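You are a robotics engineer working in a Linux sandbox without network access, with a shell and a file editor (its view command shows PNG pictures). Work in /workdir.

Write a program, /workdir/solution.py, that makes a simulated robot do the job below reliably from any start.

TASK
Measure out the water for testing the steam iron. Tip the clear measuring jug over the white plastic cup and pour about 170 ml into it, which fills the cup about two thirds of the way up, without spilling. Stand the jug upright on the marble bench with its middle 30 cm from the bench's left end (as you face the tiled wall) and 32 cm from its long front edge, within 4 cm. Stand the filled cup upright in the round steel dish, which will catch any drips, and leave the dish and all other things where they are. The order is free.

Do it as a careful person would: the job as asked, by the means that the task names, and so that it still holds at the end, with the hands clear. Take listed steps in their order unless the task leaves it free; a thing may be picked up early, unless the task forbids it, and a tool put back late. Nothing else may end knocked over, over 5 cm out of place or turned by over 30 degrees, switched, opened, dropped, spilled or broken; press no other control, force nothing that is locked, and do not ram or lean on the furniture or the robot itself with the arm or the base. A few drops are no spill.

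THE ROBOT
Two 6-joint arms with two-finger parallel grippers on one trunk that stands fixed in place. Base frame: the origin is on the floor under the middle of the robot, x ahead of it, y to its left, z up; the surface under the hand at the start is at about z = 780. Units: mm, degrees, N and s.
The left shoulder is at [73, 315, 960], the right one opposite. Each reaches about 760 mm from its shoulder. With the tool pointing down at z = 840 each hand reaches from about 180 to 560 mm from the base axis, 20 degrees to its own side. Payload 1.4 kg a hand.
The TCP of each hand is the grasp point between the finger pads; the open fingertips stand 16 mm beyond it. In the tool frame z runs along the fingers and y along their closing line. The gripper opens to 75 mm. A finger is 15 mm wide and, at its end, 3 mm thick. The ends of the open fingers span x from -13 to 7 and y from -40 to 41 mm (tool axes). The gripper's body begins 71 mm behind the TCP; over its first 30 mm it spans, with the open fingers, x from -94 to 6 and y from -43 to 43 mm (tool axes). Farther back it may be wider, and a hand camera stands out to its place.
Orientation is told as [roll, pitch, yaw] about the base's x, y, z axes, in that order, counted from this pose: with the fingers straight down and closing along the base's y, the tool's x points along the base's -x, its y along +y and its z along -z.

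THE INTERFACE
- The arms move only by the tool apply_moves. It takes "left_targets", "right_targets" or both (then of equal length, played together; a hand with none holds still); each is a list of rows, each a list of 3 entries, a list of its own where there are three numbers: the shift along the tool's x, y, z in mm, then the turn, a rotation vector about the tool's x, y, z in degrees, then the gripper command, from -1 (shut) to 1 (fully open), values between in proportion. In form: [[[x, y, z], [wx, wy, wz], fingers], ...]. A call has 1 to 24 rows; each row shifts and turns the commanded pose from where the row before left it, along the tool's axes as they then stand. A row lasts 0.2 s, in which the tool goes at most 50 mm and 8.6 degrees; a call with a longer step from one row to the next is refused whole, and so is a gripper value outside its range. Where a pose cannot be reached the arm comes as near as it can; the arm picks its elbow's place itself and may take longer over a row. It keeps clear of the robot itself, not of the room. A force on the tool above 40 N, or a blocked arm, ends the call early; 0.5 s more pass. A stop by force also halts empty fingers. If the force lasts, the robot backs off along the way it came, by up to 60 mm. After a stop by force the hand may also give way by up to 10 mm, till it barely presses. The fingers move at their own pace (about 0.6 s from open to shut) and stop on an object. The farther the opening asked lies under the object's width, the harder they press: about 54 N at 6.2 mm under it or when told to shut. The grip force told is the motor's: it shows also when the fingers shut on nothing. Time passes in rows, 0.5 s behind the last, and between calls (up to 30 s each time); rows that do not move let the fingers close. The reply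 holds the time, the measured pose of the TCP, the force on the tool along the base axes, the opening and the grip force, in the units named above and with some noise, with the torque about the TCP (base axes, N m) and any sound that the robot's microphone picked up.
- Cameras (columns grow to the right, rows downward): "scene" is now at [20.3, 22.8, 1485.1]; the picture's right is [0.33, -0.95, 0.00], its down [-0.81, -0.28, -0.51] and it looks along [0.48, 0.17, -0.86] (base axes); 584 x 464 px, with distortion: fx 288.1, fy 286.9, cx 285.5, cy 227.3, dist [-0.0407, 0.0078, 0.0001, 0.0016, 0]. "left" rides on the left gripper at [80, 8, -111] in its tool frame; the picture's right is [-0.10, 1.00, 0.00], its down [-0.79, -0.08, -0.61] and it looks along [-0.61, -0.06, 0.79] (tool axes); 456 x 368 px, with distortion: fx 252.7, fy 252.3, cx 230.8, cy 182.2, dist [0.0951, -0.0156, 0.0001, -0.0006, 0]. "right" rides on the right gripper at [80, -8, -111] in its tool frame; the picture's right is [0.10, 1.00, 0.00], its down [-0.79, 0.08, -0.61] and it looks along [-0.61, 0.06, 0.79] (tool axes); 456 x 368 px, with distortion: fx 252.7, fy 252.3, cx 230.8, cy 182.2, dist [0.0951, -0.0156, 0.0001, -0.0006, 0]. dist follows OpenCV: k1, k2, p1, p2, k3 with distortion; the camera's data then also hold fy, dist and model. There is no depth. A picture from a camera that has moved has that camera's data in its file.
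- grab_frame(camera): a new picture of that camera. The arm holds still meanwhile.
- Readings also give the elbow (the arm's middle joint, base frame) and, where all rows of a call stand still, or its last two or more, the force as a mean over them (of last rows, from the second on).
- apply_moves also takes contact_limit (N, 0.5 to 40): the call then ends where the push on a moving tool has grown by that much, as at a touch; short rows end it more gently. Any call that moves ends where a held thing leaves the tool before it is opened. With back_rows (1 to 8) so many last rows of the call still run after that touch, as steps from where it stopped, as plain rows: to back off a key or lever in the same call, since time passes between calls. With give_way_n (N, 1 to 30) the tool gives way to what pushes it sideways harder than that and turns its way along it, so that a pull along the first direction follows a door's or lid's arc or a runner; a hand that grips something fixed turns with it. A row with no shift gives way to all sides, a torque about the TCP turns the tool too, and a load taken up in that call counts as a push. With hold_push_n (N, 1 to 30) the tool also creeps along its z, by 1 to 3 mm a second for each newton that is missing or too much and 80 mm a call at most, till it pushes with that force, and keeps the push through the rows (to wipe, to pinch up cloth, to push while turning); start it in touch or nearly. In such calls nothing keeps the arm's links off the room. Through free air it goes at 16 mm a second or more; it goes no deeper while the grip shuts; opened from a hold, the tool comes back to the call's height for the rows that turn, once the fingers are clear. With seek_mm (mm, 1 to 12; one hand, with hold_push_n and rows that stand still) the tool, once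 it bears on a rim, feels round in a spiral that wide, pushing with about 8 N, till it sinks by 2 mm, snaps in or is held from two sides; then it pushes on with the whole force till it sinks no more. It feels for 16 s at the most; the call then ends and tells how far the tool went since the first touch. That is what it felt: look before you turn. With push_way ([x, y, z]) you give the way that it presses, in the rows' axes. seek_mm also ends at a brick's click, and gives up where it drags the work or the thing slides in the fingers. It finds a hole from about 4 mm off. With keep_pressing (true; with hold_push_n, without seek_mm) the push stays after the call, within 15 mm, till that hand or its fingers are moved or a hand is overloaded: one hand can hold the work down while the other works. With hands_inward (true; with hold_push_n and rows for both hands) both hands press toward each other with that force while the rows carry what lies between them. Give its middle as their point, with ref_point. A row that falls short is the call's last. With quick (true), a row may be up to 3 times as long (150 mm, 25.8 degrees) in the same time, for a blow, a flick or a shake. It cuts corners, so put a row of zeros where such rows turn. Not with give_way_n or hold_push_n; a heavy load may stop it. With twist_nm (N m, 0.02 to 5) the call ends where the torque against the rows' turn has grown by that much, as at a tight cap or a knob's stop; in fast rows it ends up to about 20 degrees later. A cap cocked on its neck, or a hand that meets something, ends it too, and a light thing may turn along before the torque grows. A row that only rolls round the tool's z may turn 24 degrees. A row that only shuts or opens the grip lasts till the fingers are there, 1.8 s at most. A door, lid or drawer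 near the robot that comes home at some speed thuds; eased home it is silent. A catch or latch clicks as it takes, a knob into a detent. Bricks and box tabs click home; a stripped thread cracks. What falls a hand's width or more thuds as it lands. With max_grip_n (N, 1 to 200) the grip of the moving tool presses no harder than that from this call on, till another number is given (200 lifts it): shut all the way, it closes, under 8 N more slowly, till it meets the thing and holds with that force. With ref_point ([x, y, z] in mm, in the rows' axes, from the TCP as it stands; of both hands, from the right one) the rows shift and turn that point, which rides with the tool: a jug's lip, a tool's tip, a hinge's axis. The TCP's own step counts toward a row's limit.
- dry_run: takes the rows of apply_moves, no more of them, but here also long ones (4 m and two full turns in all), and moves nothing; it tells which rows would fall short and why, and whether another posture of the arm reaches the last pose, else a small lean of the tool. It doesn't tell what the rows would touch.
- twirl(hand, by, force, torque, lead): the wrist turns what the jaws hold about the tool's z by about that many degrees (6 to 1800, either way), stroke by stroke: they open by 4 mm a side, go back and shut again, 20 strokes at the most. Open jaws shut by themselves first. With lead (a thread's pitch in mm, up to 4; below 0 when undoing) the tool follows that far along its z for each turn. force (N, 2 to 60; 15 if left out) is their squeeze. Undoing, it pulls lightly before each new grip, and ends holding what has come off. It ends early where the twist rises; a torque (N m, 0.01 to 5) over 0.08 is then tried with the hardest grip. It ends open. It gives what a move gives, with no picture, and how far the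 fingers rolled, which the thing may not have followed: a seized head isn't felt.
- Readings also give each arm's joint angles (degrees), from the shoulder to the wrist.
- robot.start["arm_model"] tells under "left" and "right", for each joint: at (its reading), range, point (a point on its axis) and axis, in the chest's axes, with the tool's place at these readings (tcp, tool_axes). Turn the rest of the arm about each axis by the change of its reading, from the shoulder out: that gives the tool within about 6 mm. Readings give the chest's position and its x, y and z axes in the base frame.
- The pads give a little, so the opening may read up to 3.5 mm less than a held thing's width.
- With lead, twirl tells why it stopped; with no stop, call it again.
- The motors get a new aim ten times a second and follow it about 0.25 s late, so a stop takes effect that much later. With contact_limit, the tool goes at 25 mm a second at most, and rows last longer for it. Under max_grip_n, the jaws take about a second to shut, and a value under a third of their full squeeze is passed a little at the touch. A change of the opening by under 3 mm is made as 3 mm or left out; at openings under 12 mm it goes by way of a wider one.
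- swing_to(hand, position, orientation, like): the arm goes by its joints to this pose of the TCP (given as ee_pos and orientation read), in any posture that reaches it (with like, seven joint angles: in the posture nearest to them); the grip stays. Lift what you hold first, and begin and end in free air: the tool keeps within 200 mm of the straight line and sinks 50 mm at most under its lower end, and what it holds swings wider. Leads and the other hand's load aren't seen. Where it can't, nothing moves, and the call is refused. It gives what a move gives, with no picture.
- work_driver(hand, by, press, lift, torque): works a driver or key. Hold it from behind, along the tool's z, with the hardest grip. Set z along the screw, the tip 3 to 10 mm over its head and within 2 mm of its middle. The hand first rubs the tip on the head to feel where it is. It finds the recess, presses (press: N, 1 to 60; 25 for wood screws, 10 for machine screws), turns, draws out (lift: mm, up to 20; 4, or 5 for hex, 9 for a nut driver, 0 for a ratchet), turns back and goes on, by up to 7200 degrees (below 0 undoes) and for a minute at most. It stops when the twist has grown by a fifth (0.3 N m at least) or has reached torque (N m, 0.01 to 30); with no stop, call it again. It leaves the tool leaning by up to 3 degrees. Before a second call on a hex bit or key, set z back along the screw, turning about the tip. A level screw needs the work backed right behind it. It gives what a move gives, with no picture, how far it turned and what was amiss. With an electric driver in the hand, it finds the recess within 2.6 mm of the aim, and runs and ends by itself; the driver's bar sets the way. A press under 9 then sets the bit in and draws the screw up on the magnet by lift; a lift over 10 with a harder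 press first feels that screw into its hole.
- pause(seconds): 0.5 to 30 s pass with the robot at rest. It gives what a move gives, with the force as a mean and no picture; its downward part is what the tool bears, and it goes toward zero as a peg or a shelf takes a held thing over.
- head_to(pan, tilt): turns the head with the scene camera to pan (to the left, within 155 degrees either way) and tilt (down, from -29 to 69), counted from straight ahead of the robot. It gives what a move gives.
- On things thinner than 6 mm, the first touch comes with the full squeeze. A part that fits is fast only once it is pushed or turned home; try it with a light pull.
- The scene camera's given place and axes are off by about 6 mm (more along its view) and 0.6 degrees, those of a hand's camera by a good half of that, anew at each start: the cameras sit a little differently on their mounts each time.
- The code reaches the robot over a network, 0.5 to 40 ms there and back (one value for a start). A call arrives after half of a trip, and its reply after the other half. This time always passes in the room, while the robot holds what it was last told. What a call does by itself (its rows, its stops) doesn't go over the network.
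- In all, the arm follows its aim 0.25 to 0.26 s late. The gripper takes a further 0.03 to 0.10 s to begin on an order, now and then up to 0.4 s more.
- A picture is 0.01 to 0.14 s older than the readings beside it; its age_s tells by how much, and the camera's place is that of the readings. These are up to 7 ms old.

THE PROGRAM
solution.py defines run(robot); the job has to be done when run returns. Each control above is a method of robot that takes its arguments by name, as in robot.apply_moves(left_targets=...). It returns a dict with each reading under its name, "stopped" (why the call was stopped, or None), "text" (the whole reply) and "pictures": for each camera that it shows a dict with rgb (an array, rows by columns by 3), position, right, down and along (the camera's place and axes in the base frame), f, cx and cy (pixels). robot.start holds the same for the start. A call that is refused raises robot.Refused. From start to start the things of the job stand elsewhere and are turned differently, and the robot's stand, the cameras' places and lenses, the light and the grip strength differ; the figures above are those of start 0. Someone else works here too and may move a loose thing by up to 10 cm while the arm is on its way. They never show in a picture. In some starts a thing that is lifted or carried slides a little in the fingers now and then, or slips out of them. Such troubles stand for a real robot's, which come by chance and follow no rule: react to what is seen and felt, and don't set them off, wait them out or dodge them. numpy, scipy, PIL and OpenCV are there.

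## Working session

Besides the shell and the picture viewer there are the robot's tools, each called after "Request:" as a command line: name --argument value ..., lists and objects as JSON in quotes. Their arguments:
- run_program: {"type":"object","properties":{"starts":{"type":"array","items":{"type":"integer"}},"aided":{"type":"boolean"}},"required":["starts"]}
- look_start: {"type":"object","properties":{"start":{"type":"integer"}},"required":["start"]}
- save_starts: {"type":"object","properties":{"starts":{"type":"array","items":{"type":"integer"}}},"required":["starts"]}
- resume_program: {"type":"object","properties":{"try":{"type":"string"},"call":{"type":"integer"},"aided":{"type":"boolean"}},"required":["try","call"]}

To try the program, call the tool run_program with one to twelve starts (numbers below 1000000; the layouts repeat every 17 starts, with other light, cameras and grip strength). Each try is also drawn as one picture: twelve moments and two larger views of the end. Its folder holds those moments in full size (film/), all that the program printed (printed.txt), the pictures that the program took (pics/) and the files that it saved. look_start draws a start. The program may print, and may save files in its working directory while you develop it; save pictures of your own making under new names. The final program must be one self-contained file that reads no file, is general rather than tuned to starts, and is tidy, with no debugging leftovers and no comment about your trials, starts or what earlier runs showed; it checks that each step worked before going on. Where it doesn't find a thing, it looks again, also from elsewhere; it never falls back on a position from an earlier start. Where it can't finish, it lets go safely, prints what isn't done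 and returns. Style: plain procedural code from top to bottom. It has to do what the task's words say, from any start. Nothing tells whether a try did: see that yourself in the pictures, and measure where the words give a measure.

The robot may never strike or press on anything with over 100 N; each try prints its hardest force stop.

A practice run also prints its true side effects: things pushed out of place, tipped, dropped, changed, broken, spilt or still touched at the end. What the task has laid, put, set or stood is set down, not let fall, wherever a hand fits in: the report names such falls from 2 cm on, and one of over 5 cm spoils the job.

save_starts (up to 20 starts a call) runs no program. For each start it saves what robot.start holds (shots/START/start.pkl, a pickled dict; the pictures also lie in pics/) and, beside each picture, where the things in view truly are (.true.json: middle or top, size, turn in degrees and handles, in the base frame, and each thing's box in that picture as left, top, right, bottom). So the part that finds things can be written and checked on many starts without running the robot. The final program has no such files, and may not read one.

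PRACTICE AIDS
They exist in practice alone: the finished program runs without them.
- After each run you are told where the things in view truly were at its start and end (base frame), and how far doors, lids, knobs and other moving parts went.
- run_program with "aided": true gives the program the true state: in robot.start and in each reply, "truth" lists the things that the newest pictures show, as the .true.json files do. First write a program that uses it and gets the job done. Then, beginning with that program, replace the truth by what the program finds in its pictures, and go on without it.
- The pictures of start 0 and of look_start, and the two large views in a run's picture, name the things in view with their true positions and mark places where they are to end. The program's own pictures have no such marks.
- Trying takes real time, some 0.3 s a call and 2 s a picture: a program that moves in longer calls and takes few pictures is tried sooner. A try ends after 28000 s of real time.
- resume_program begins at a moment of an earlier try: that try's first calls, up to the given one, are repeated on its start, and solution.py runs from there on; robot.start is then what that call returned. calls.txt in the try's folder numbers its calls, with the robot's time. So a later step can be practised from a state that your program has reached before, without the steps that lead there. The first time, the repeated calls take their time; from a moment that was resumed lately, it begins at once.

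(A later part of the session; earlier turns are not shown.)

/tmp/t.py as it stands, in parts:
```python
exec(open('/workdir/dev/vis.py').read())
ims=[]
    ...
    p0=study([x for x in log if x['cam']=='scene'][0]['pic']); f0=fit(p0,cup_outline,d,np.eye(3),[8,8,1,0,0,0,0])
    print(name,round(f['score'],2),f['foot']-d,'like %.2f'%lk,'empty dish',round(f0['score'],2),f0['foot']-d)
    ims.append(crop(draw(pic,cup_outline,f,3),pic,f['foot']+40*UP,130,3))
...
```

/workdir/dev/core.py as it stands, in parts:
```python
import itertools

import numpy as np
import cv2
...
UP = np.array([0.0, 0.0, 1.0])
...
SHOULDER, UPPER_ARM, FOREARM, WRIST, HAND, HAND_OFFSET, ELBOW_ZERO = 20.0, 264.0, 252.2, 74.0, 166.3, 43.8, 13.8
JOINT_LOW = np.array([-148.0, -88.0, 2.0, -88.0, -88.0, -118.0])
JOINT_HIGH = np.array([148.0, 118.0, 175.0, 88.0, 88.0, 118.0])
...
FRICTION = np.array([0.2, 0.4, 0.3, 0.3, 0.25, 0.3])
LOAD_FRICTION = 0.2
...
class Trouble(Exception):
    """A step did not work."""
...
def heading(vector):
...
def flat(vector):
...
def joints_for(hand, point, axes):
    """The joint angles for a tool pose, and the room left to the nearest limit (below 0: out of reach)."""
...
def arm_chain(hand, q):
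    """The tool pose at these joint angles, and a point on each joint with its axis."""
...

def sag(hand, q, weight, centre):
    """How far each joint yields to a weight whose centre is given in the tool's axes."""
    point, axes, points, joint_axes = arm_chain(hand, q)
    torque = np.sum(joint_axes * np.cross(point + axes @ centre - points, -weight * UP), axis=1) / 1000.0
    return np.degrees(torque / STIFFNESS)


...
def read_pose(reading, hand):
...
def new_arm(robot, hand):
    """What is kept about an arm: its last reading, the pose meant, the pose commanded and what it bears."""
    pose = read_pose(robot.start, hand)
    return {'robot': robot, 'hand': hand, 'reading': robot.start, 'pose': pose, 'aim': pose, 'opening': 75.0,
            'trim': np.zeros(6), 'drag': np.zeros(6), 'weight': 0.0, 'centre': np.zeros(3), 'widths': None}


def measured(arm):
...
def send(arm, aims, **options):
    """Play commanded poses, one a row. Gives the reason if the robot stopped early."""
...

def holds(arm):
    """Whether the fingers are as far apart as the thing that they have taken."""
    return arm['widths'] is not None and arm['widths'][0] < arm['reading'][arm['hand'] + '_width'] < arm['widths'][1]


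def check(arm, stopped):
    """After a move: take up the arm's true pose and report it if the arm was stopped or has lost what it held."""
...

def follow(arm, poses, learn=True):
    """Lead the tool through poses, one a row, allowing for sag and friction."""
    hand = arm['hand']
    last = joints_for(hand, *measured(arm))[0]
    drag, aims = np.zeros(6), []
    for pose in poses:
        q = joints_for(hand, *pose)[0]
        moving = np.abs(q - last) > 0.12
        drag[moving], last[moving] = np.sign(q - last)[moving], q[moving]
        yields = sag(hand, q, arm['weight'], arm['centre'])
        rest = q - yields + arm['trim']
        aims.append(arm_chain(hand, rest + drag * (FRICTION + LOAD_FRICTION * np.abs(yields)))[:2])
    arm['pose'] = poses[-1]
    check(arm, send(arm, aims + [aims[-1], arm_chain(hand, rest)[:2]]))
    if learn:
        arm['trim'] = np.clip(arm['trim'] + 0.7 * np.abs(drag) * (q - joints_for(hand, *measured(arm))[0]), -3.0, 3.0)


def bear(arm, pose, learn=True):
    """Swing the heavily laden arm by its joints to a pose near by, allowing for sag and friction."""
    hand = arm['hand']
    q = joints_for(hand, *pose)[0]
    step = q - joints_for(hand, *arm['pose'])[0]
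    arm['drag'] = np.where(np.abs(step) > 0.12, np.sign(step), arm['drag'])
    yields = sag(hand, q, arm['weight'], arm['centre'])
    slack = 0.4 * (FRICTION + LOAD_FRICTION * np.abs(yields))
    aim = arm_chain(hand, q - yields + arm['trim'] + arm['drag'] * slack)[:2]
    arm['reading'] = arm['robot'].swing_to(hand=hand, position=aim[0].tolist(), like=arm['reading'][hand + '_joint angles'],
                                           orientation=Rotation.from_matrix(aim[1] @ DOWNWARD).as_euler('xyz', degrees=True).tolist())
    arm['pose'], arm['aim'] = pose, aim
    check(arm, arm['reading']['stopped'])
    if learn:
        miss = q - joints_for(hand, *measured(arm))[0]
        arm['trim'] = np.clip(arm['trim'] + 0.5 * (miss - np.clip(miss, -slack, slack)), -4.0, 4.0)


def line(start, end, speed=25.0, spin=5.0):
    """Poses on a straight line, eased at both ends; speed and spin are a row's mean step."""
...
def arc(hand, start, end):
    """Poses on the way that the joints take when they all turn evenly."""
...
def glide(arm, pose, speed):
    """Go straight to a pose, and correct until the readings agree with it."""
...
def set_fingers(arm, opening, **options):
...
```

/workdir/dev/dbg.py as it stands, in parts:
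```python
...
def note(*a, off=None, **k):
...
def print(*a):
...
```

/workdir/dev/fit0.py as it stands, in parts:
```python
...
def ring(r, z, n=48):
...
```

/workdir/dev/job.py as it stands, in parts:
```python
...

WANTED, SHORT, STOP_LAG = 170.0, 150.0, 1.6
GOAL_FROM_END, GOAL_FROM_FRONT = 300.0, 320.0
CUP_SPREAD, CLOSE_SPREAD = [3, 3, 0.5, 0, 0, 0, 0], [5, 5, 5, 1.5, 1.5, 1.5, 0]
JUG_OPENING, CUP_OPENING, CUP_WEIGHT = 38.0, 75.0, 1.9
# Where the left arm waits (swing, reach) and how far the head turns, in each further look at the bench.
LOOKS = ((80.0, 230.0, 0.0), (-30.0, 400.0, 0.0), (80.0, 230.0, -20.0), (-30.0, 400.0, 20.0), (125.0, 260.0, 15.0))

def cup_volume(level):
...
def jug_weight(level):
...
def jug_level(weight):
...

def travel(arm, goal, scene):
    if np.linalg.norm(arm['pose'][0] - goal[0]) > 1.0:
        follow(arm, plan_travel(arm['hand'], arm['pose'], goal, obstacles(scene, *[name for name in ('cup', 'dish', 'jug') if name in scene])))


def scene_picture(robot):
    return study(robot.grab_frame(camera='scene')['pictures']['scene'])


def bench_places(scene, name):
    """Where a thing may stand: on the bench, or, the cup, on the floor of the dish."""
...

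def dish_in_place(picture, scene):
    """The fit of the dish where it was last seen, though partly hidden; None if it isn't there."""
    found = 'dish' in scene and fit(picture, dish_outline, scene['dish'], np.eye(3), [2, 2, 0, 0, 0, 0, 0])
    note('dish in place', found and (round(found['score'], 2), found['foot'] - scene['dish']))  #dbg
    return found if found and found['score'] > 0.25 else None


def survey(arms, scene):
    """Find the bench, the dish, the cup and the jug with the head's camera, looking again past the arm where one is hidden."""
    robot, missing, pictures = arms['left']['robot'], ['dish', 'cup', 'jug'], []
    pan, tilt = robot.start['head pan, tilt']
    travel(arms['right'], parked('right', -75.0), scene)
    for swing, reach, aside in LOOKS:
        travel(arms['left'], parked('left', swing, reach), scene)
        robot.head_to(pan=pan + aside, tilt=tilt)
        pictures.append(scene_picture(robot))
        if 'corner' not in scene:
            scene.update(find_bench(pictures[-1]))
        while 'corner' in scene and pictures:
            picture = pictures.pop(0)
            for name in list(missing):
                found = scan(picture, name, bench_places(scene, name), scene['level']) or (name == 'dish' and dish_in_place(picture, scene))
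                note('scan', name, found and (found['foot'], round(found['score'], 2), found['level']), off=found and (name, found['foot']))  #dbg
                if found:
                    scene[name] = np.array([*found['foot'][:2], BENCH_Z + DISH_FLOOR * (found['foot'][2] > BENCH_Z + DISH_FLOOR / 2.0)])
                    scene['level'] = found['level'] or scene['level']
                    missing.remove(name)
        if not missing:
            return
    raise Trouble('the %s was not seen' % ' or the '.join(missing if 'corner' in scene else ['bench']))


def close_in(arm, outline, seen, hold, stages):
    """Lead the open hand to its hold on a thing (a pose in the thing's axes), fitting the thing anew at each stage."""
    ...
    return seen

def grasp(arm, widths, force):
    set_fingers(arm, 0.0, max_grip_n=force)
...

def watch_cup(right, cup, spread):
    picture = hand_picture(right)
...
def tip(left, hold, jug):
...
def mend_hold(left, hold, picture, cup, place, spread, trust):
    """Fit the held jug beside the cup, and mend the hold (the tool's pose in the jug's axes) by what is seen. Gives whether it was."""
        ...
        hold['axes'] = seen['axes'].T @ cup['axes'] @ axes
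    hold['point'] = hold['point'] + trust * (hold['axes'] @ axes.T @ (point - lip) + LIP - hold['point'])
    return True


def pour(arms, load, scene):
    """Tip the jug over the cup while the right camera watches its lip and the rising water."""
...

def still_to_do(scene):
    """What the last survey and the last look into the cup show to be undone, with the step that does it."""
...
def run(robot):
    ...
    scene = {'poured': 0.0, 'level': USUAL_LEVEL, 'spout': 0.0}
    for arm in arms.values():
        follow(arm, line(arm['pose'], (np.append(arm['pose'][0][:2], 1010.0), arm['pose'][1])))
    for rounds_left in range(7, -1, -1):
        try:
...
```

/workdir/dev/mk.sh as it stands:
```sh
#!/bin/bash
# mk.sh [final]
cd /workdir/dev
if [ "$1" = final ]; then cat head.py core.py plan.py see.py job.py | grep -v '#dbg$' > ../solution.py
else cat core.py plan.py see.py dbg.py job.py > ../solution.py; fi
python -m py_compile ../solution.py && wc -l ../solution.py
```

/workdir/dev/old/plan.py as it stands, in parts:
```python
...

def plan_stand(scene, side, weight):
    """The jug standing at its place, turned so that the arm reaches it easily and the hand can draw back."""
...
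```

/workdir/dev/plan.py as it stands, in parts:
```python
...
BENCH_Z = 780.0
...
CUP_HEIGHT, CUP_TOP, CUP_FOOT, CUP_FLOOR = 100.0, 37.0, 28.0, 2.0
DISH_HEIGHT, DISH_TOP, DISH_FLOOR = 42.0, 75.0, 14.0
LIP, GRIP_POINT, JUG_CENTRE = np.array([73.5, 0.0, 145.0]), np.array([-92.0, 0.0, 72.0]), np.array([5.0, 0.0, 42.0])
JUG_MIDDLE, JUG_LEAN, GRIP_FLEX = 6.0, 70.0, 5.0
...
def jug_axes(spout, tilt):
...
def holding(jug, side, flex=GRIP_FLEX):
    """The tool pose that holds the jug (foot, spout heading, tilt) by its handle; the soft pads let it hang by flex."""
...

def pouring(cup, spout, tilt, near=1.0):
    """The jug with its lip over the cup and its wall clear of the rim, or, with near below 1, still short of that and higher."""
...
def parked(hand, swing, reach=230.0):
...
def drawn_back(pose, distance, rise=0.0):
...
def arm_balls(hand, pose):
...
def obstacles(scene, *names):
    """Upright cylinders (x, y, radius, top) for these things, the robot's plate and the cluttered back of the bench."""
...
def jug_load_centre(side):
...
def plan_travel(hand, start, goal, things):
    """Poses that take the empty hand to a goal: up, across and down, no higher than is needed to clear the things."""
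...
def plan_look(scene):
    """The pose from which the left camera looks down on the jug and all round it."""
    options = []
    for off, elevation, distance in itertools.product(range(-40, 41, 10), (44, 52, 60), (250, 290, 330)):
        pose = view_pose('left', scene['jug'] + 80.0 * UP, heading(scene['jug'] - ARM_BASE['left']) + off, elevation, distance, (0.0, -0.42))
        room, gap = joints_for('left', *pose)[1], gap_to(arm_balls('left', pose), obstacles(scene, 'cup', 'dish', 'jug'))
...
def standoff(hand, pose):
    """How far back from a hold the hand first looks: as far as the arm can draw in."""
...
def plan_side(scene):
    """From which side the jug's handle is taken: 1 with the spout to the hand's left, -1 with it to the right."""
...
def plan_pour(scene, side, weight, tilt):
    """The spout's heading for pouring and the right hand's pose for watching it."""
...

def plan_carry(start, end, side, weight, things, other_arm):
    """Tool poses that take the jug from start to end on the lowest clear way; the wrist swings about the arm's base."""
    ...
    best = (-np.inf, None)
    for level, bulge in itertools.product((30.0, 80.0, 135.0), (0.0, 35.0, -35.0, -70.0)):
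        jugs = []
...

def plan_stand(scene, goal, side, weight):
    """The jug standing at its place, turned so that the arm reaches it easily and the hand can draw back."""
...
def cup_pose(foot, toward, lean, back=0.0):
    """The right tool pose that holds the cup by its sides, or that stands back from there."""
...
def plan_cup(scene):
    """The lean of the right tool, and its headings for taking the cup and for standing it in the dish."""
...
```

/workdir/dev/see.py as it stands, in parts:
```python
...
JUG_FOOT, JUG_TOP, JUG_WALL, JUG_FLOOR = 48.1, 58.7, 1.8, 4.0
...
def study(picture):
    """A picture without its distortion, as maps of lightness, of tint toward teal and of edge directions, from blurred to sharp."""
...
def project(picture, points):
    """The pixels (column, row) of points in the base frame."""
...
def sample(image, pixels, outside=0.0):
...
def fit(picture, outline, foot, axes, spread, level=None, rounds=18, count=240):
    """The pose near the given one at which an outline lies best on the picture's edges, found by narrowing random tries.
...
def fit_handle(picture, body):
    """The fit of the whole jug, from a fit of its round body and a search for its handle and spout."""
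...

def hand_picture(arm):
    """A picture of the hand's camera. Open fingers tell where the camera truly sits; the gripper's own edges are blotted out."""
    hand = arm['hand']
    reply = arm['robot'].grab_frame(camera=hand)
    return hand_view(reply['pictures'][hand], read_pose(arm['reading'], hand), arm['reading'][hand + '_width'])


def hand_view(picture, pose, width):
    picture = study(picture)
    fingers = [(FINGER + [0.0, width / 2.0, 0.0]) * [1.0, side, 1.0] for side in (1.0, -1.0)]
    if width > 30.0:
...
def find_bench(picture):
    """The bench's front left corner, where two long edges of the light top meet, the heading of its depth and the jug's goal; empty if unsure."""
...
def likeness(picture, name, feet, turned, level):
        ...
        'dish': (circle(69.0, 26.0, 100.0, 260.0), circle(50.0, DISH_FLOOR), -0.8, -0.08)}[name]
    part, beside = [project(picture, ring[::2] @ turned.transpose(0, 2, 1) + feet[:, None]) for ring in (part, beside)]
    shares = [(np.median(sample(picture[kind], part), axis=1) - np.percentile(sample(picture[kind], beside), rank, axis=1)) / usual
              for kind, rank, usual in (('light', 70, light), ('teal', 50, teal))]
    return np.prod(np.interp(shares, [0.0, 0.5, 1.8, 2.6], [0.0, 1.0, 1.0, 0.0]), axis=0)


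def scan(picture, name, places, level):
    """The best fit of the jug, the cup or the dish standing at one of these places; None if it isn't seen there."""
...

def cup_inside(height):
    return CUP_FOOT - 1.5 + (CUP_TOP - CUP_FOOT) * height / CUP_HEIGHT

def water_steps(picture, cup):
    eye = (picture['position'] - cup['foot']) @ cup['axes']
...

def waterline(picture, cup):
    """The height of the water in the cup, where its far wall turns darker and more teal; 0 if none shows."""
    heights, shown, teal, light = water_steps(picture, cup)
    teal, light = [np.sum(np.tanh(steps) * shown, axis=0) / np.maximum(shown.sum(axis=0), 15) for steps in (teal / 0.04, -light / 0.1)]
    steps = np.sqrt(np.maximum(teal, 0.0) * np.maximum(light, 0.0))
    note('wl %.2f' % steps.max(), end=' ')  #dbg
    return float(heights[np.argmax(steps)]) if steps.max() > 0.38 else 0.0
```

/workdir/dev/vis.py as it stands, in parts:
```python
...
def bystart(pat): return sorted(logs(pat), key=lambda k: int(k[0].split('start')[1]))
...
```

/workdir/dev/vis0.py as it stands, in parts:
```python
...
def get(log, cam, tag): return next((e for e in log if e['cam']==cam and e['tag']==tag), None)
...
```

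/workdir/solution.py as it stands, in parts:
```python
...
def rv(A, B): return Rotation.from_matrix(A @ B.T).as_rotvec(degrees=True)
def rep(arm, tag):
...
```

View /tmp/m.png

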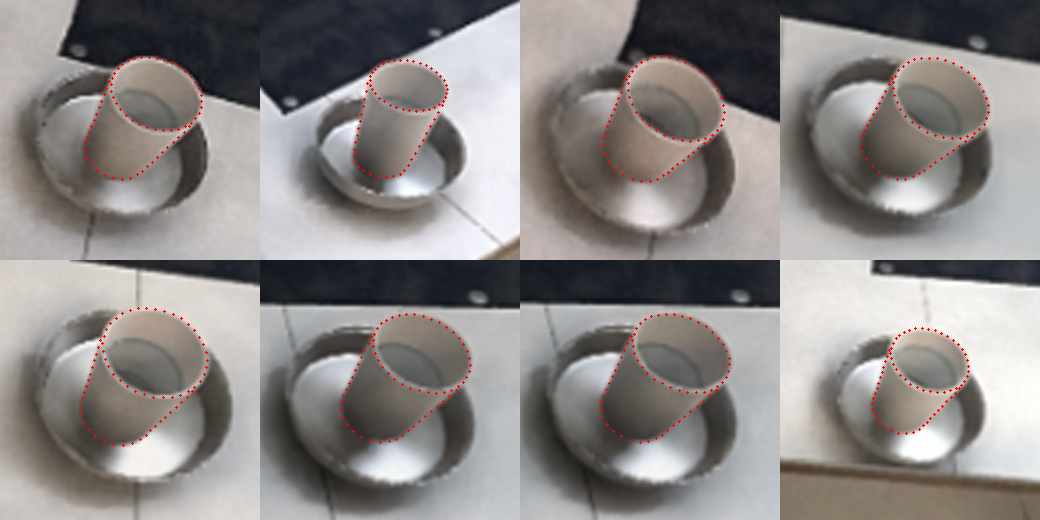

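```bash
cd /workdir/dev; python - <<'E'
s=open('see.py').read()
old=s[s.index("    part, beside = [project(picture, ring[::2]"):s.index("    return np.prod(np.interp(shares")]
new='''    part, beside = [project(picture, ring[::2] @ turned.transpose(0, 2, 1) + feet[:, None]) for ring in (part, beside)]
    lighter = np.argsort(sample(picture['light'], beside), axis=1)[:, int(0.4 * beside.shape[1]):]
    beside = np.take_along_axis(beside, lighter[..., None], axis=1)
    shares = [(np.median(sample(picture[kind], part), axis=1) - np.median(sample(picture[kind], beside), axis=1)) / usual
              for kind, usual in (('light', light), ('teal', teal))]
'''
open('see.py','w').write(s.replace(old,new))
E
python /tmp/t.py
cat > sv.py <<'E'
exec(open('/workdir/dev/vis.py').read())
src=open('/workdir/dev/job.py').read(); exec(src[:src.index('def survey')])
for name,log in bystart(sys.argv[1]):
    es=[e for e in log if e['cam']=='scene']; e=es[0]; pic=study(e['pic'])
    T={t['name']:t for ee in log[::-1] for t in ee['truth'] or []}
    S=dict(level=80.); S.update(find_bench(pic)); out=[]
    if 'corner' not in S: print(name,'no bench'); continue
    for n in ('dish','cup','jug'):
        f=scan(pic,n,bench_places(S,n),80.); t=[t for k,t in T.items() if n in k and ('steel' in k or n!='dish') and ('plastic' in k or n!='cup')][0]
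        out.append('%s %s'%(n, f and '%.2f %3.0f'%(f['score'],flat(f['foot']-np.array(t.get('middle') or t.get('top'))))))
    print(name,*out,flush=True)
E
python sv.py '04[01]_*'
```

```text
044_start0 0.63 [2.1 0.3 0.4] like 0.20 empty dish 0.37 [-53.4 -10.4  -0.7]
044_start2 0.53 [-3.5  7.7 -0.2] like 1.00 empty dish 0.13 [ -1.6 -28.9   0.1]
044_start3 0.62 [ 2.  -2.7  0. ] like 0.00 empty dish 0.39 [-50.5 -17.3  -0.4]
044_start4 0.61 [ -0.7 -18.2  -0.4] like 1.00 empty dish 0.37 [-11.3  30.2  -0.7]
043_start5 0.53 [-9.1  0.5 -0.9] like 1.00 empty dish 0.36 [-16.1  32.1  -0.6]
044_start6 0.58 [  4.2 -11.9  -0. ] like 0.81 empty dish 0.36 [-12.4  44.5  -0.7]
045_start6 0.6 [  3.5 -10.   -0.3] like 1.00 empty dish 0.36 [-12.4  44.4  -0.8]
043_start8 0.55 [-7.7  1.5 -0.5] like 1.00 empty dish 0.35 [-48.3  -8.8  -0.8]Traceback (most recent call last):
  File "/workdir/dev/sv.py", line 9, in <module>
    f=scan(pic,n,bench_places(S,n),80.); t=[t for k,t in T.items() if n in k and ('steel' in k or n!='dish') and ('plastic' in k or n!='cup')][0]
                                           ~~~~~~~~~~~~~~~~~~~~~~~~~~~~~~~~~~~~~~~~~~~~~~~~~~~~~~~~~~~~~~~~~~~~~~~~~~~~~~~~~~~~~~~~~~~~~~~~~~~^^^
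IndexError: list index out of range
```

```bash
cd /workdir/dev; sed -i 's/^    return np.prod(np.interp(shares, \[0.0, 0.5, 1.8, 2.6\]/    if len(feet) == 1: SH[:] = np.ravel(shares)  #dbg\n&/; s/^RANDOM = .*/&\nSH = np.zeros(2)  #dbg/' see.py; sed -i "s/'like %.2f'%lk/'like %.2f'%lk,SH/" /tmp/t.py; python /tmp/t.py; python - <<'E'
exec(open('/workdir/dev/vis.py').read())
name,log=bystart('040_start0')[0]
for e in log[:2]: print(e['cam'],e['tag'],[ (t['name'],list(t)) for t in e['truth']][:12])
E
```

```text
044_start0 0.63 [2.1 0.3 0.4] like 0.20 [0.1 1.6] empty dish 0.37 [-53.4 -10.4  -0.7]
044_start2 0.53 [-3.5  7.7 -0.2] like 1.00 [1.5 1.4] empty dish 0.13 [ -1.6 -28.9   0.1]
044_start3 0.62 [ 2.  -2.7  0. ] like 0.00 [-0.2  1.4] empty dish 0.39 [-50.5 -17.3  -0.4]
044_start4 0.61 [ -0.7 -18.2  -0.4] like 1.00 [1.2 1.7] empty dish 0.37 [-11.3  30.2  -0.7]
043_start5 0.53 [-9.1  0.5 -0.9] like 1.00 [1.2 1.5] empty dish 0.36 [-16.1  32.1  -0.6]
044_start6 0.58 [  4.2 -11.9  -0. ] like 0.81 [1.4 1.9] empty dish 0.36 [-12.4  44.5  -0.7]
045_start6 0.6 [  3.5 -10.   -0.3] like 1.00 [1.4 1.8] empty dish 0.36 [-12.4  44.4  -0.8]
043_start8 0.55 [-7.7  1.5 -0.5] like 1.00 [1.4 1. ] empty dish 0.35 [-48.3  -8.8  -0.8]
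scene survey [('measuring jug', ['name', 'centre', 'size', 'yaw', 'tilt', 'foot_top_z', 'handles']), ('plastic cup', ['name', 'centre', 'size', 'yaw', 'tilt', 'foot_top_z']), ('marble bench top', ['name', 'top', 'size', 'yaw']), ('screw dish', ['name', 'top', 'size', 'yaw'])]
scene head 44 55 [('measuring jug', ['name', 'centre', 'size', 'yaw', 'tilt', 'foot_top_z', 'handles']), ('plastic cup', ['name', 'centre', 'size', 'yaw', 'tilt', 'foot_top_z']), ('marble bench top', ['name', 'top', 'size', 'yaw']), ('screw dish', ['name', 'top', 'size', 'yaw'])]
```

```bash
cd /workdir/dev; cp old/see_ctx6.py see.py; python - <<'E'
import re
def sub(f, old, new, n=1):
    s=open(f).read(); assert s.count(old)>=1, (f, old); open(f,'w').write(s.replace(old,new) if n==0 else s.replace(old,new,n))
# core
sub('core.py', "import itertools\n", "import itertools\nimport time\n")
sub('core.py', "[-148.0, -88.0, 2.0, -88.0, -88.0, -118.0]", "[-148.0, -88.0, 28.0, -88.0, -88.0, -118.0]")
sub('core.py', '''def sag(hand, q, weight, centre):''', '''def command_for(hand, q):
    """The tool pose to ask for at these joint angles, kept a little inside their range."""
    return arm_chain(hand, np.clip(q, JOINT_LOW + 3.0, JOINT_HIGH - 3.0))[:2]


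def sag(hand, q, weight, centre):''')
sub('core.py', "aims.append(arm_chain(hand, rest + drag * (FRICTION + LOAD_FRICTION * np.abs(yields)))[:2])", "aims.append(command_for(hand, rest + drag * (FRICTION + LOAD_FRICTION * np.abs(yields))))")
sub('core.py', '''    check(arm, send(arm, aims + [aims[-1], arm_chain(hand, rest)[:2]]))
    if learn:
''', '''    check(arm, send(arm, aims + [aims[-1], command_for(hand, rest)]))
    if learn and np.abs(joints_for(hand, *measured(arm))[0] - joints_for(hand, *command_for(hand, q))[0]).max() > 3.0:
        note('ANCHOR', hand, joints_for(hand, *measured(arm))[0] - q)  #dbg
        bear(arm, poses[-1], False)
    elif learn:
''')
sub('core.py', "aim = arm_chain(hand, q - yields + arm['trim'] + arm['drag'] * slack)[:2]", "aim = command_for(hand, q - yields + arm['trim'] + arm['drag'] * slack)")
sub('core.py', '''"""Swing the heavily laden arm by its joints to a pose near by, allowing for sag and friction."""''', '''"""Swing the arm by its joints to a pose near by, allowing for sag and friction; this suits a heavy load."""''')
# see
s=open('see.py').read()
a=s.index('def water_steps'); 
s=s[:a]+'''def waterline(picture, cup):
    """The height of the water in the cup, where its far wall turns darker and more teal; 0 if none shows."""
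    eye = (picture['position'] - cup['foot']) @ cup['axes']
    angles, heights = np.radians(heading(eye) + np.arange(110.0, 251.0, 2.5))[:, None], np.arange(0.0, 95.0, 0.5)
    wall = np.dstack([cup_inside(heights) * np.cos(angles), cup_inside(heights) * np.sin(angles), heights + 0.0 * angles])
    at_rim = wall + (eye - wall) * ((CUP_HEIGHT - heights) / (eye[2] - heights))[:, None]
    shown = cv2.erode(np.uint8(np.hypot(at_rim[..., 0], at_rim[..., 1]) < CUP_TOP - 2.5), np.ones((1, 13))) * (heights > 14.0)
    pixels = project(picture, wall @ cup['axes'].T + cup['foot'])
    kernel = np.concatenate([np.ones(8), [0.0], -np.ones(8)])[None] / 8.0
    teal, light = [np.sum(np.tanh(cv2.filter2D(sample(picture[kind], pixels), -1, kernel) / usual) * shown, axis=0)
                   / np.maximum(shown.sum(axis=0), 15) for kind, usual in (('teal', 0.04), ('light', -0.1))]
    steps = np.sqrt(np.maximum(teal, 0.0) * np.maximum(light, 0.0))
    note('wl %.2f' % steps.max(), end=' ')  #dbg
    return float(heights[np.argmax(steps)]) if steps.max() > 0.38 else 0.0
'''
s=s.replace('''    picture = study(picture)
    fingers''','''    picture = study(picture)
    fingers''')
open('see.py','w').write(s)
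E
cat wl.py | head -30
```

```text
exec(open('/workdir/dev/vis.py').read())
def pours(pat):
    for name, log in bystart(pat):
        S = layout(int(name.split('start')[1])%17); f = None; out = []
        for k, e in enumerate(log):
            if e['cam'] == 'right' and 'pour' in e['tag']:
                pic = hv(e)
                if f is None: f = best_of([fit(pic, cup_outline, S['cup'], np.eye(3), [13, 13, 10, 3, 3, 0, 0]) for _ in range(2)])
                f = fit(pic, cup_outline, f['foot'], f['axes'], [3, 3, .5, 0, 0, 0, 0], None, 12, 200); out.append((k, pic, f))
            elif out: break
        yield name, out
if __name__ == '__main__' and len(sys.argv) > 1:
    ims = []
    for name, out in pours(sys.argv[1]):
        rows = [[], [], []]; lv = []
        for k, pic, f in out:
            h, shown, teal, light = water_steps(pic, f); n = np.maximum(shown.sum(0), 15)
            sc = np.sqrt(np.maximum(np.sum(np.tanh(-light / .1) * shown, 0) / n, 0) * np.maximum(np.sum(np.tanh(teal / .04) * shown, 0) / n, 0))
            rows[0].append(np.sum(np.tanh(-light / .1) * shown, 0) / n); rows[1].append(np.sum(np.tanh(teal / .04) * shown, 0) / n); rows[2].append(sc)
            lv.append('%.0f(%.2f)' % (h[sc.argmax()], sc.max()))
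        print(name, *lv)
        for r in rows: ims.append(cv2.resize(np.clip(100 + 170 * np.array(r).T[::-1], 0, 255).astype(np.uint8), None, fx=7, fy=1, interpolation=0))
    tile(ims, 6)
```

```bash
cd /workdir/dev; python - <<'E'
def sub(f, old, new):
    s=open(f).read(); assert s.count(old)==1, (f, old, s.count(old)); open(f,'w').write(s.replace(old,new))
def between(f, a, b, new):
    s=open(f).read(); i=s.index(a); j=s.index(b, i) if b else len(s); open(f,'w').write(s[:i]+new+s[j:])
between('core.py', "def holds(arm):", "def follow(arm", '''def width(arm):
    return arm['reading'][arm['hand'] + '_width']


def holds(arm):
    """Whether the thing that the hand has taken is still between its fingers."""
    return arm['grip'] is not None and width(arm) > arm['grip'] / 2.0


def has_slid(arm):
    """Whether the fingers' opening tells that the thing has shifted between them."""
    return abs(width(arm) - arm['grip']) > 0.8 + arm['grip'] / 70.0


def check(arm, stopped):
    """After a move: take up the arm's true pose and report it if the arm was stopped or has lost what it held."""
    if arm['grip'] is not None and has_slid(arm):
        note('WIDTH', arm['grip'], width(arm), arm['reading'][arm['hand'] + '_gripper_force'], measured(arm)[0] - arm['pose'][0])  #dbg
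        arm['reading'] = arm['robot'].pause(seconds=1.0)
        arm['grip'], arm['slid'] = max(width(arm), 0.7 * arm['grip']), True
    lost = arm['grip'] is not None and not holds(arm)
    if lost:
        arm['grip'], arm['weight'], arm['trim'] = None, 0.0, np.zeros(6)
    if stopped:
        q = joints_for(arm['hand'], *measured(arm))[0]
        arm['aim'] = arm_chain(arm['hand'], q - sag(arm['hand'], q, arm['weight'], arm['centre']))[:2]
    if lost or stopped:
        arm['pose'] = measured(arm)
        raise Trouble('the %s hand %s' % (arm['hand'], 'lost its hold' if lost else 'was stopped: ' + stopped))


''')
sub('core.py', "'centre': np.zeros(3), 'widths': None}", "'centre': np.zeros(3), 'grip': None, 'slid': False}")
sub('plan.py', '''def pouring(cup, spout''', '''def held_jug(pose, side):
    """The jug (foot, spout heading, tilt) that the tool holds at this pose."""
    spout = (pose[1] @ holding((np.zeros(3), 0.0, 0.0), side)[1].T)[:, 0]
    axes = jug_axes(heading(spout), np.degrees(np.arcsin(-spout[2])))
    return pose[0] - axes @ GRIP_POINT, heading(spout), np.degrees(np.arcsin(-spout[2]))


def pouring(cup, spout''')
sub('plan.py', "def plan_carry(start, end, side, weight, things, other_arm):", "def plan_carry(start, end, side, weight, things, other_arm):")
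sub('plan.py', "itertools.product((30.0, 80.0, 135.0), (0.0, 35.0, -35.0, -70.0))", "itertools.product((45.0, 90.0, 145.0), (0.0, 35.0, -35.0, -70.0))")
between('see.py', "def hand_picture(arm):", "def hand_view", '''def hand_picture(arm):
    """A picture of the hand's camera. Open fingers tell where the camera truly sits; the gripper's own edges are blotted out."""
    hand = arm['hand']
    reply = arm['robot'].grab_frame(camera=hand)
    return hand_view(reply['pictures'][hand], read_pose(arm['reading'], hand), arm['reading'][hand + '_width'])


''')
sub('see.py', '''def cup_inside(height):''', '''def in_place(picture, name, place, level):
    """The fit of a thing where it was last known to stand, though it is partly hidden or looks odd there; None if it isn't there."""
    outline, water, spread, enough = {'jug': (body_outline, level, 6, 0.45), 'cup': (cup_outline, None, 6, 0.45), 'dish': (dish_outline, None, 2, 0.25)}[name]
    found = fit(picture, outline, place, np.eye(3), [spread, spread, 0, 0, 0, 0, 4], water)
    note('in place', name, round(found['score'], 2), found['foot'] - place)  #dbg
    return found if found['score'] > enough and flat(found['foot'] - place) < 4.0 * spread else None


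def cup_inside(height):''')

sub('job.py', "WANTED, SHORT, STOP_LAG = 170.0, 150.0, 1.6", "WANTED, SHORT, AFTER_FLOW = 170.0, 150.0, 0.6")
sub('job.py', "JUG_OPENING, CUP_OPENING, CUP_WEIGHT = 38.0, 75.0, 1.9", "JUG_OPENING, CUP_OPENING, CUP_WEIGHT, JUG_LIFT, CUP_LIFT = 38.0, 75.0, 1.9, 40.0, 68.0")
between('job.py', "def travel(arm", "def scene_picture", '''def travel(arm, goal, things):
    if np.linalg.norm(arm['pose'][0] - goal[0]) > 1.0:
        follow(arm, plan_travel(arm['hand'], arm['pose'], goal, things))


def park(arm, scene, swing=75.0, reach=230.0):
    """Take the empty hand out of the way, high enough to pass over the jug wherever it may stand."""
    anywhere = [0.0, 0.0, 2000.0, BENCH_Z + LIP[2]]
    travel(arm, parked(arm['hand'], swing if arm['hand'] == 'left' else -swing, reach), np.vstack([obstacles(scene), anywhere]))


''')
between('job.py', "def dish_in_place", "def close_in", '''def locate(picture, scene, name):
    """Note where a thing stands if the head's picture shows it. Gives whether it does."""
    found = scan(picture, name, bench_places(scene, name), scene['level'])
    note('scan', name, found and (found['foot'], round(found['score'], 2), found['level']))  #dbg
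    if not found and name in scene:
        found = in_place(picture, name, scene[name], scene['level'])
    if found:
        scene[name] = np.array([*found['foot'][:2], BENCH_Z + DISH_FLOOR * (found['foot'][2] > BENCH_Z + DISH_FLOOR / 2.0)])
        scene['level'] = found['level'] or scene['level']
    return bool(found)


def survey(arms, scene):
    """Find the bench, the dish, the cup and the jug with the head's camera, looking again past the arm where one is hidden."""
    robot, missing, pictures = arms['left']['robot'], ['dish', 'cup', 'jug'], []
    pan, tilt = robot.start['head pan, tilt']
    park(arms['right'], scene)
    for swing, reach, aside in LOOKS:
        park(arms['left'], scene, swing, reach)
        robot.head_to(pan=pan + aside, tilt=tilt)
        pictures.append(scene_picture(robot))
        if 'corner' not in scene:
            scene.update(find_bench(pictures[-1]))
        while 'corner' in scene and pictures:
            picture = pictures.pop(0)
            missing = [name for name in missing if not locate(picture, scene, name)]
        if not missing:
            return
    raise Trouble('the %s was not seen' % ' or the '.join(missing if 'corner' in scene else ['bench']))


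def glance(robot, scene):
    """Before the jug is carried past them: see whether someone has moved the dish or the cup."""
    picture, fresh = scene_picture(robot), dict(scene)
    for name in ('dish', 'cup'):
        if locate(picture, fresh, name) and 12.0 < flat(fresh[name] - scene[name]) < 130.0:
            note('MOVED', name, fresh[name] - scene[name])  #dbg
            scene[name] = fresh[name]


''')
between('job.py', "def grasp(arm", "def watch_cup", '''def grasp(arm, least, most, force):
    """Shut the fingers on a thing whose width lies between these bounds."""
    set_fingers(arm, 0.0, max_grip_n=force)
    rep(arm, 'grasp')  #dbg
    if not least < width(arm) < most:
        raise Trouble('the %s hand has not got a proper hold' % arm['hand'])
    arm['grip'], arm['slid'] = width(arm), False


def withdraw(arm, opening):
    """Open the hand and draw it straight back from the thing that it was at."""
    arm['grip'], arm['weight'] = None, 0.0
    if arm['opening'] != opening:
        set_fingers(arm, opening)
    follow(arm, line(arm['pose'], drawn_back(arm['pose'], 65.0, 10.0), 8.0))


def camera_offset(foot, surveyed):
    """How far the hand finds a thing from where the head's camera had it; the same is to be expected of other places."""
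    offset = foot - surveyed
    return offset if flat(offset) < 30.0 else offset * UP


def carry(arms, end, scene):
    """Carry the jug to a pose; where it has slid down in the fingers, all is passed with more room."""
    left, things = arms['left'], obstacles(scene, 'cup', 'dish')
    start = held_jug(left['pose'], scene['side'])
    for pose in plan_carry(start, end, scene['side'], left['weight'], things, arm_balls('right', arms['right']['pose'])):
        bear(left, (pose[0] + SLIDE * left['slid'] * UP, pose[1]))


def lift_jug(left, scene):
    """Take up the jug's weight by degrees, and raise it a little."""
    foot, spout, _ = held_jug(left['pose'], scene['side'])
    foot = left['pose'][0] - jug_axes(spout, 0.0) @ GRIP_POINT
    left['centre'] = jug_load_centre(scene['side'])
    for rise, share in ((0.0, 0.5), (8.0, 1.0), (24.0, 1.0), (JUG_LIFT, 1.0), (JUG_LIFT, 1.0)):
        left['weight'] = share * jug_weight(scene['level'])
        bear(left, holding((foot + rise * UP, spout, 0.0), scene['side'], share * GRIP_FLEX), rise > 10.0)
        if left['slid']:
            raise Trouble('the jug has slid in the fingers')
    rep(left, 'lifted')  #dbg


def lower_jug(left, side, bench):
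    """Lower the jug until the bench (at this height, as the arm reads it) bears it, and hand its weight over by degrees."""
    foot, spout, _ = held_jug(left['pose'], side)
    weight = left['weight']
    while foot[2] > bench and measured(left)[0][2] < left['pose'][0][2] + 22.0:
        foot[2] = max(foot[2] - 14.0, bench)
        bear(left, holding((foot, spout, 0.0), side), False)
    foot[2] += max(measured(left)[0][2] - left['pose'][0][2] - 10.0, 0.0)
    rep(left, 'touched')  #dbg
    for share in (0.5, 0.0):
        left['weight'], left['trim'] = share * weight, share * left['trim']
        bear(left, holding((foot, spout, 0.0), side, share * GRIP_FLEX), False)
    rep(left, 'lowered')  #dbg


''')
sub('job.py', "JUG_LIFT, CUP_LIFT = 38.0, 75.0, 1.9, 40.0, 68.0", "JUG_LIFT, CUP_LIFT, SLIDE = 38.0, 75.0, 1.9, 40.0, 68.0, 35.0")
sub('job.py', '''    hold['point'] = hold['point'] + trust * (hold['axes'] @ axes.T @ (point - lip) + LIP - hold['point'])
''', '''    miss = hold['axes'] @ axes.T @ (point - lip) + LIP - hold['point']
    hold['point'] = hold['point'] + max(trust, 1.0 - 8.0 / (np.linalg.norm(miss) + 1e-9)) * miss
''')
between('job.py', "def pour(arms", "def still_to_do", '''def pour(arms, scene):
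    """Tip the jug over the cup while the right camera watches its lip and the rising water."""
    left, right, side = arms['left'], arms['right'], scene['side']
    glance(left['robot'], scene)
    place, onset = scene['cup'], np.degrees(np.arctan2(LIP[2] - scene['level'], JUG_TOP))
    spout, watch = plan_pour(scene, side, left['weight'], onset)
    right['opening'] = 4.0
    travel(right, watch, obstacles(scene, 'cup', 'dish', 'jug'))
    picture, cup = watch_cup(right, {'foot': place, 'axes': np.eye(3)}, [13, 13, 10, 3, 3, 0, 0])
    note('watch', round(cup['score'], 2), cup['foot'] - place, rv(cup['axes'], np.eye(3)), 'onset', onset, 'side', side)  #dbg
    if flat(cup['foot'] - place) > 30.0:
        raise Trouble('the cup has been moved')
    weight, tilt, unseen = left['weight'], onset - 17.0, 0
    hold = {'point': GRIP_POINT, 'axes': holding((place, 0.0, 0.0), side)[1]}
    carry(arms, pouring(place, spout, tilt, 0.0), scene)
    try:
        for short, near, spread in ((17.0, 0.0, [13, 13, 13, 3.5, 3.5, 4, 0]), (12.0, 0.5, CLOSE_SPREAD), (8.0, 1.0, CLOSE_SPREAD), (6.0, 1.0, CLOSE_SPREAD)):
            picture, cup = watch_cup(right, cup, CUP_SPREAD)
            if left['slid'] or not mend_hold(left, hold, picture, cup, place, spread, 1.0):
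                raise Trouble('the jug is not where it should be beside the cup')
            tilt = onset - short
            note('')  #dbg
            tip(left, hold, pouring(place, spout, tilt, near))
        volumes, clocks = [cup_volume(waterline(picture, cup))] * 2, [left['reading']['clock'] - 1.0] * 2
        while tilt < onset + (18.0 if volumes[-1] > volumes[0] + 45.0 else 9.0):
            picture, cup = watch_cup(right, cup, CUP_SPREAD)
            volumes.append(max(cup_volume(waterline(picture, cup)), volumes[-1]))
            clocks.append(left['reading']['clock'])
            rate = np.clip((volumes[-1] - volumes[-3]) / (clocks[-1] - clocks[-3]), 1.0, 30.0)
            note('t %.1f tilt %.1f meas %.1f vol %.0f rate %.0f' % (clocks[-1], tilt, np.degrees(np.arccos((measured(left)[1] @ hold['axes'].T)[2, 2])), volumes[-1], rate), end=' ')  #dbg
            scene['poured'], left['weight'] = volumes[-1], weight - 0.00981 * (volumes[-1] - volumes[0])
            time_left = (WANTED - volumes[-1]) / rate - AFTER_FLOW
            if time_left < clocks[-1] - clocks[-2]:
                note('sleep %.2f' % time_left, end=' ')  #dbg
                time.sleep(max(time_left, 0.0))
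                break
            unseen = 0 if mend_hold(left, hold, picture, cup, place, CLOSE_SPREAD, 0.3) else unseen + 1
            note('')  #dbg
            if left['slid'] or unseen > 3:
                raise Trouble('the jug is not where it should be over the cup')
            tilt += np.interp(volumes[-1], [45.0, 120.0], [1.4, 0.35])
            tip(left, hold, pouring(place, spout, tilt))
    finally:
        for back, near in ((7.0, 1.0), (14.0, 0.6), (40.0, 0.0)):
            if holds(left):
                tip(left, hold, pouring(place, spout, max(tilt - back, onset - 17.0), near))
    picture, cup = watch_cup(right, cup, CUP_SPREAD)
    scene['poured'] = cup_volume(waterline(picture, cup))
    note('\\nPOURED vol %.0f' % scene['poured'], 'cup', round(cup['score'], 2))  #dbg


def find_handle(left, scene):
    """The jug's pose as the left camera sees it from above; notes which way its spout points."""
    left['opening'] = JUG_OPENING
    travel(left, plan_look(scene), obstacles(scene, 'cup', 'dish', 'jug'))
    picture = hand_picture(left)
    seen = fit_handle(picture, fit(picture, body_outline, scene['jug'], np.eye(3), [13, 13, 10, 3, 3, 0, 5], scene['level'], 21, 400))
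    note('over', round(seen['score'], 2), seen['foot'] - scene['jug'], heading(seen['axes'][:, 0]), seen['level'])  #dbg
    if seen['score'] < 0.4 or flat(seen['foot'] - scene['jug']) > 40.0:
        raise Trouble('the jug is not seen where it stood')
    scene['spout'] = heading(seen['axes'][:, 0])
    return dict(seen, foot=(scene['jug'] + seen['foot']) / 2.0, axes=jug_axes(scene['spout'], 0.0))


def serve_jug(arms, scene):
    """Take the jug by its handle, fill the cup if it is still short of water, and stand the jug at its place."""
    left = arms['left']
    seen = find_handle(left, scene)
    side = scene['side'] = plan_side(scene)
    grip = holding((seen['foot'], scene['spout'], 0.0), side, 0.0)
    back = standoff('left', grip)
    travel(left, drawn_back(grip, back), obstacles(scene, 'cup', 'dish', 'jug'))
    try:
        seen = close_in(left, jug_outline, seen, holding((np.zeros(3), 0.0, 0.0), side, 0.0),
                        ((back, [10, 10, 10, 3, 3, 2.5, 2], 0.37), (42.0, [4, 4, 4, 1.5, 1.5, 1.5, 1], 0.32)))
        grasp(left, 7.0, 14.0, 200.0)
        scene['level'], scene['spout'] = seen['level'], heading(seen['axes'][:, 0])
        offset = camera_offset(left['pose'][0] - jug_axes(scene['spout'], 0.0) @ GRIP_POINT, scene['jug'])
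        try:
            lift_jug(left, scene)
            try:
                if scene['poured'] < SHORT:
                    pour(arms, scene)
            finally:
                if holds(left):
                    scene['level'] = jug_level(left['weight'])
                    park(arms['right'], scene)
                    glance(left['robot'], scene)
                    scene['jug'], scene['spout'], _ = plan_stand(scene, side, left['weight'])
                    carry(arms, (scene['jug'] + offset + JUG_LIFT * UP, scene['spout'], 0.0), scene)
        finally:
            if holds(left):
                lower_jug(left, side, BENCH_Z + offset[2])
    finally:
        withdraw(left, JUG_OPENING)


def lower_cup(right, foot, toward, lean, grip):
    """Bring the cup over a place and set it down there; the wider the fingers have got, the lower it hangs in them."""
    follow(right, arc('right', right['pose'], cup_pose(foot + (right['pose'][0][2] - cup_pose(foot, toward, lean)[0][2]) * UP, toward, lean)))
    glide(right, right['pose'], 6.0)
    sunk = np.clip((width(right) - grip) / 2.0 * CUP_HEIGHT / (CUP_TOP - CUP_FOOT), 0.0, 40.0)
    follow(right, line(right['pose'], cup_pose(foot + (sunk - 3.0) * UP, toward, lean), 6.0), False)
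    right['weight'] = 0.0
    follow(right, [right['pose']], False)
    rep(right, 'cup down, sunk %.0f' % sunk)  #dbg


def serve_cup(arms, scene):
    """Take the filled cup by its sides and stand it in the dish."""
    right, surveyed = arms['right'], scene['cup']
    park(arms['left'], scene)
    lean, take, put = plan_cup(scene)
    right['opening'] = CUP_OPENING
    back = standoff('right', cup_pose(surveyed, take, lean))
    travel(right, cup_pose(surveyed, take, lean, back), obstacles(scene, 'cup', 'dish', 'jug'))
    try:
        seen = close_in(right, cup_outline, {'foot': surveyed, 'axes': np.eye(3), 'level': None}, cup_pose(np.zeros(3), take, lean),
                        ((back, [13, 13, 10, 3, 3, 0, 0], 0.35), (45.0, [4, 4, 4, 1.5, 1.5, 0, 0], 0.3), (24.0, [2.5, 2.5, 2.5, 1, 1, 0, 0], 0.25)))
        grasp(right, 60.0, 73.0, 12.0)
        place, toward, grip = right['pose'][0] - cup_pose(np.zeros(3), take, lean)[0], take, right['grip']
        offset, right['weight'] = camera_offset(place, surveyed), CUP_WEIGHT
        try:
            follow(right, line(right['pose'], cup_pose(place + CUP_LIFT * UP, take, lean), 10.0))
            rep(right, 'cup up')  #dbg
            if right['slid']:
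                raise Trouble('the cup has slid in the fingers')
            follow(right, arc('right', right['pose'], cup_pose(scene['dish'] + offset + CUP_LIFT * UP, put, lean)))
            if not in_place(scene_picture(right['robot']), 'dish', scene['dish'], None):
                raise Trouble('the dish is not seen where it stood')
            place, toward = scene['dish'] + offset + DISH_FLOOR * UP, put
            scene['cup'] = scene['dish'] + DISH_FLOOR * UP
        finally:
            if holds(right):
                lower_cup(right, place, toward, lean, grip)
    finally:
        withdraw(right, CUP_OPENING)


''')
sub('job.py', '''    for arm in arms.values():
        follow(arm, line(arm['pose'], (np.append(arm['pose'][0][:2], 1010.0), arm['pose'][1])))
    for rounds_left in range(7, -1, -1):''', '''    for rounds_left in range(10, -1, -1):''')
sub('job.py', "LOOKS = ((80.0, 230.0, 0.0), (-30.0, 400.0, 0.0), (80.0, 230.0, -20.0)", "LOOKS = ((75.0, 230.0, 0.0), (-30.0, 400.0, 0.0), (75.0, 230.0, -20.0)")
sub('plan.py', "def plan_stand(scene, goal, side, weight):", "def plan_stand(scene, side, weight):")
sub('plan.py', '''    options = []
    for off in range(-60, 61, 5):
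        spout = heading(goal''', '''    goal, options = scene['goal'], []
    for off in range(-60, 61, 5):
        spout = heading(goal''')
E
sed -i 's/def park(arm, scene, swing=75.0/def park(arm, scene, swing=80.0/; s/LOOKS = ((75.0, 230.0, 0.0), (-30.0, 400.0, 0.0), (75.0, 230.0, -20.0)/LOOKS = ((80.0, 230.0, 0.0), (-30.0, 400.0, 0.0), (80.0, 230.0, -20.0)/' job.py
./mk.sh; python -m pyflakes ../solution.py 2>/dev/null | head
```

```text
1157 ../solution.py
```

```bash
cd /workdir/dev; cat > ed.py <<'E'
def sub(f, old, new):
    s=open(f).read(); assert s.count(old)==1, (f, old, s.count(old)); open(f,'w').write(s.replace(old,new))
def between(f, a, b, new):
    s=open(f).read(); i=s.index(a); j=s.index(b, i) if b else len(s); open(f,'w').write(s[:i]+new+s[j:])
E
python - <<'E'
from ed import *
between('core.py', "def has_slid", "    lost = arm['grip']", '''def check(arm, stopped):
    """After a move: note if the held thing has shifted in the fingers, and report it if it is lost or the arm was stopped."""
    if arm['grip'] is not None and abs(width(arm) - arm['grip']) > 0.8 + arm['grip'] / 70.0:
        if not arm['slid']: note('WIDTH', arm['grip'], width(arm), arm['reading'][arm['hand'] + '_gripper_force'], measured(arm)[0] - arm['pose'][0])  #dbg
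        arm['slid'] = True
''')
sub('job.py', '''    foot, spout, _ = held_jug(left['pose'], scene['side'])
    foot = left['pose'][0] - jug_axes(spout, 0.0) @ GRIP_POINT
''', '''    foot, spout = left['pose'][0] - jug_axes(scene['spout'], 0.0) @ GRIP_POINT, scene['spout']
''')
sub('job.py', "weight, tilt, unseen = left['weight'], onset - 17.0, 0", "weight, tilt, near, unseen = left['weight'], onset - 17.0, 0.0, 0")
sub('job.py', "pouring(place, spout, tilt, 0.0), scene)", "pouring(place, spout, tilt, near), scene)")
sub('job.py', "for short, near, spread in", "for short, nearer, spread in")
sub('job.py', "            tilt = onset - short\n", "            tilt, near = onset - short, nearer\n")
sub('job.py', "for back, near in ((7.0, 1.0)", "for back, most in ((7.0, 1.0)")
sub('job.py', "max(tilt - back, onset - 17.0), near))", "max(tilt - back, onset - 17.0), min(near, most)))")
E
./mk.sh
```

```text
1150 ../solution.py
```

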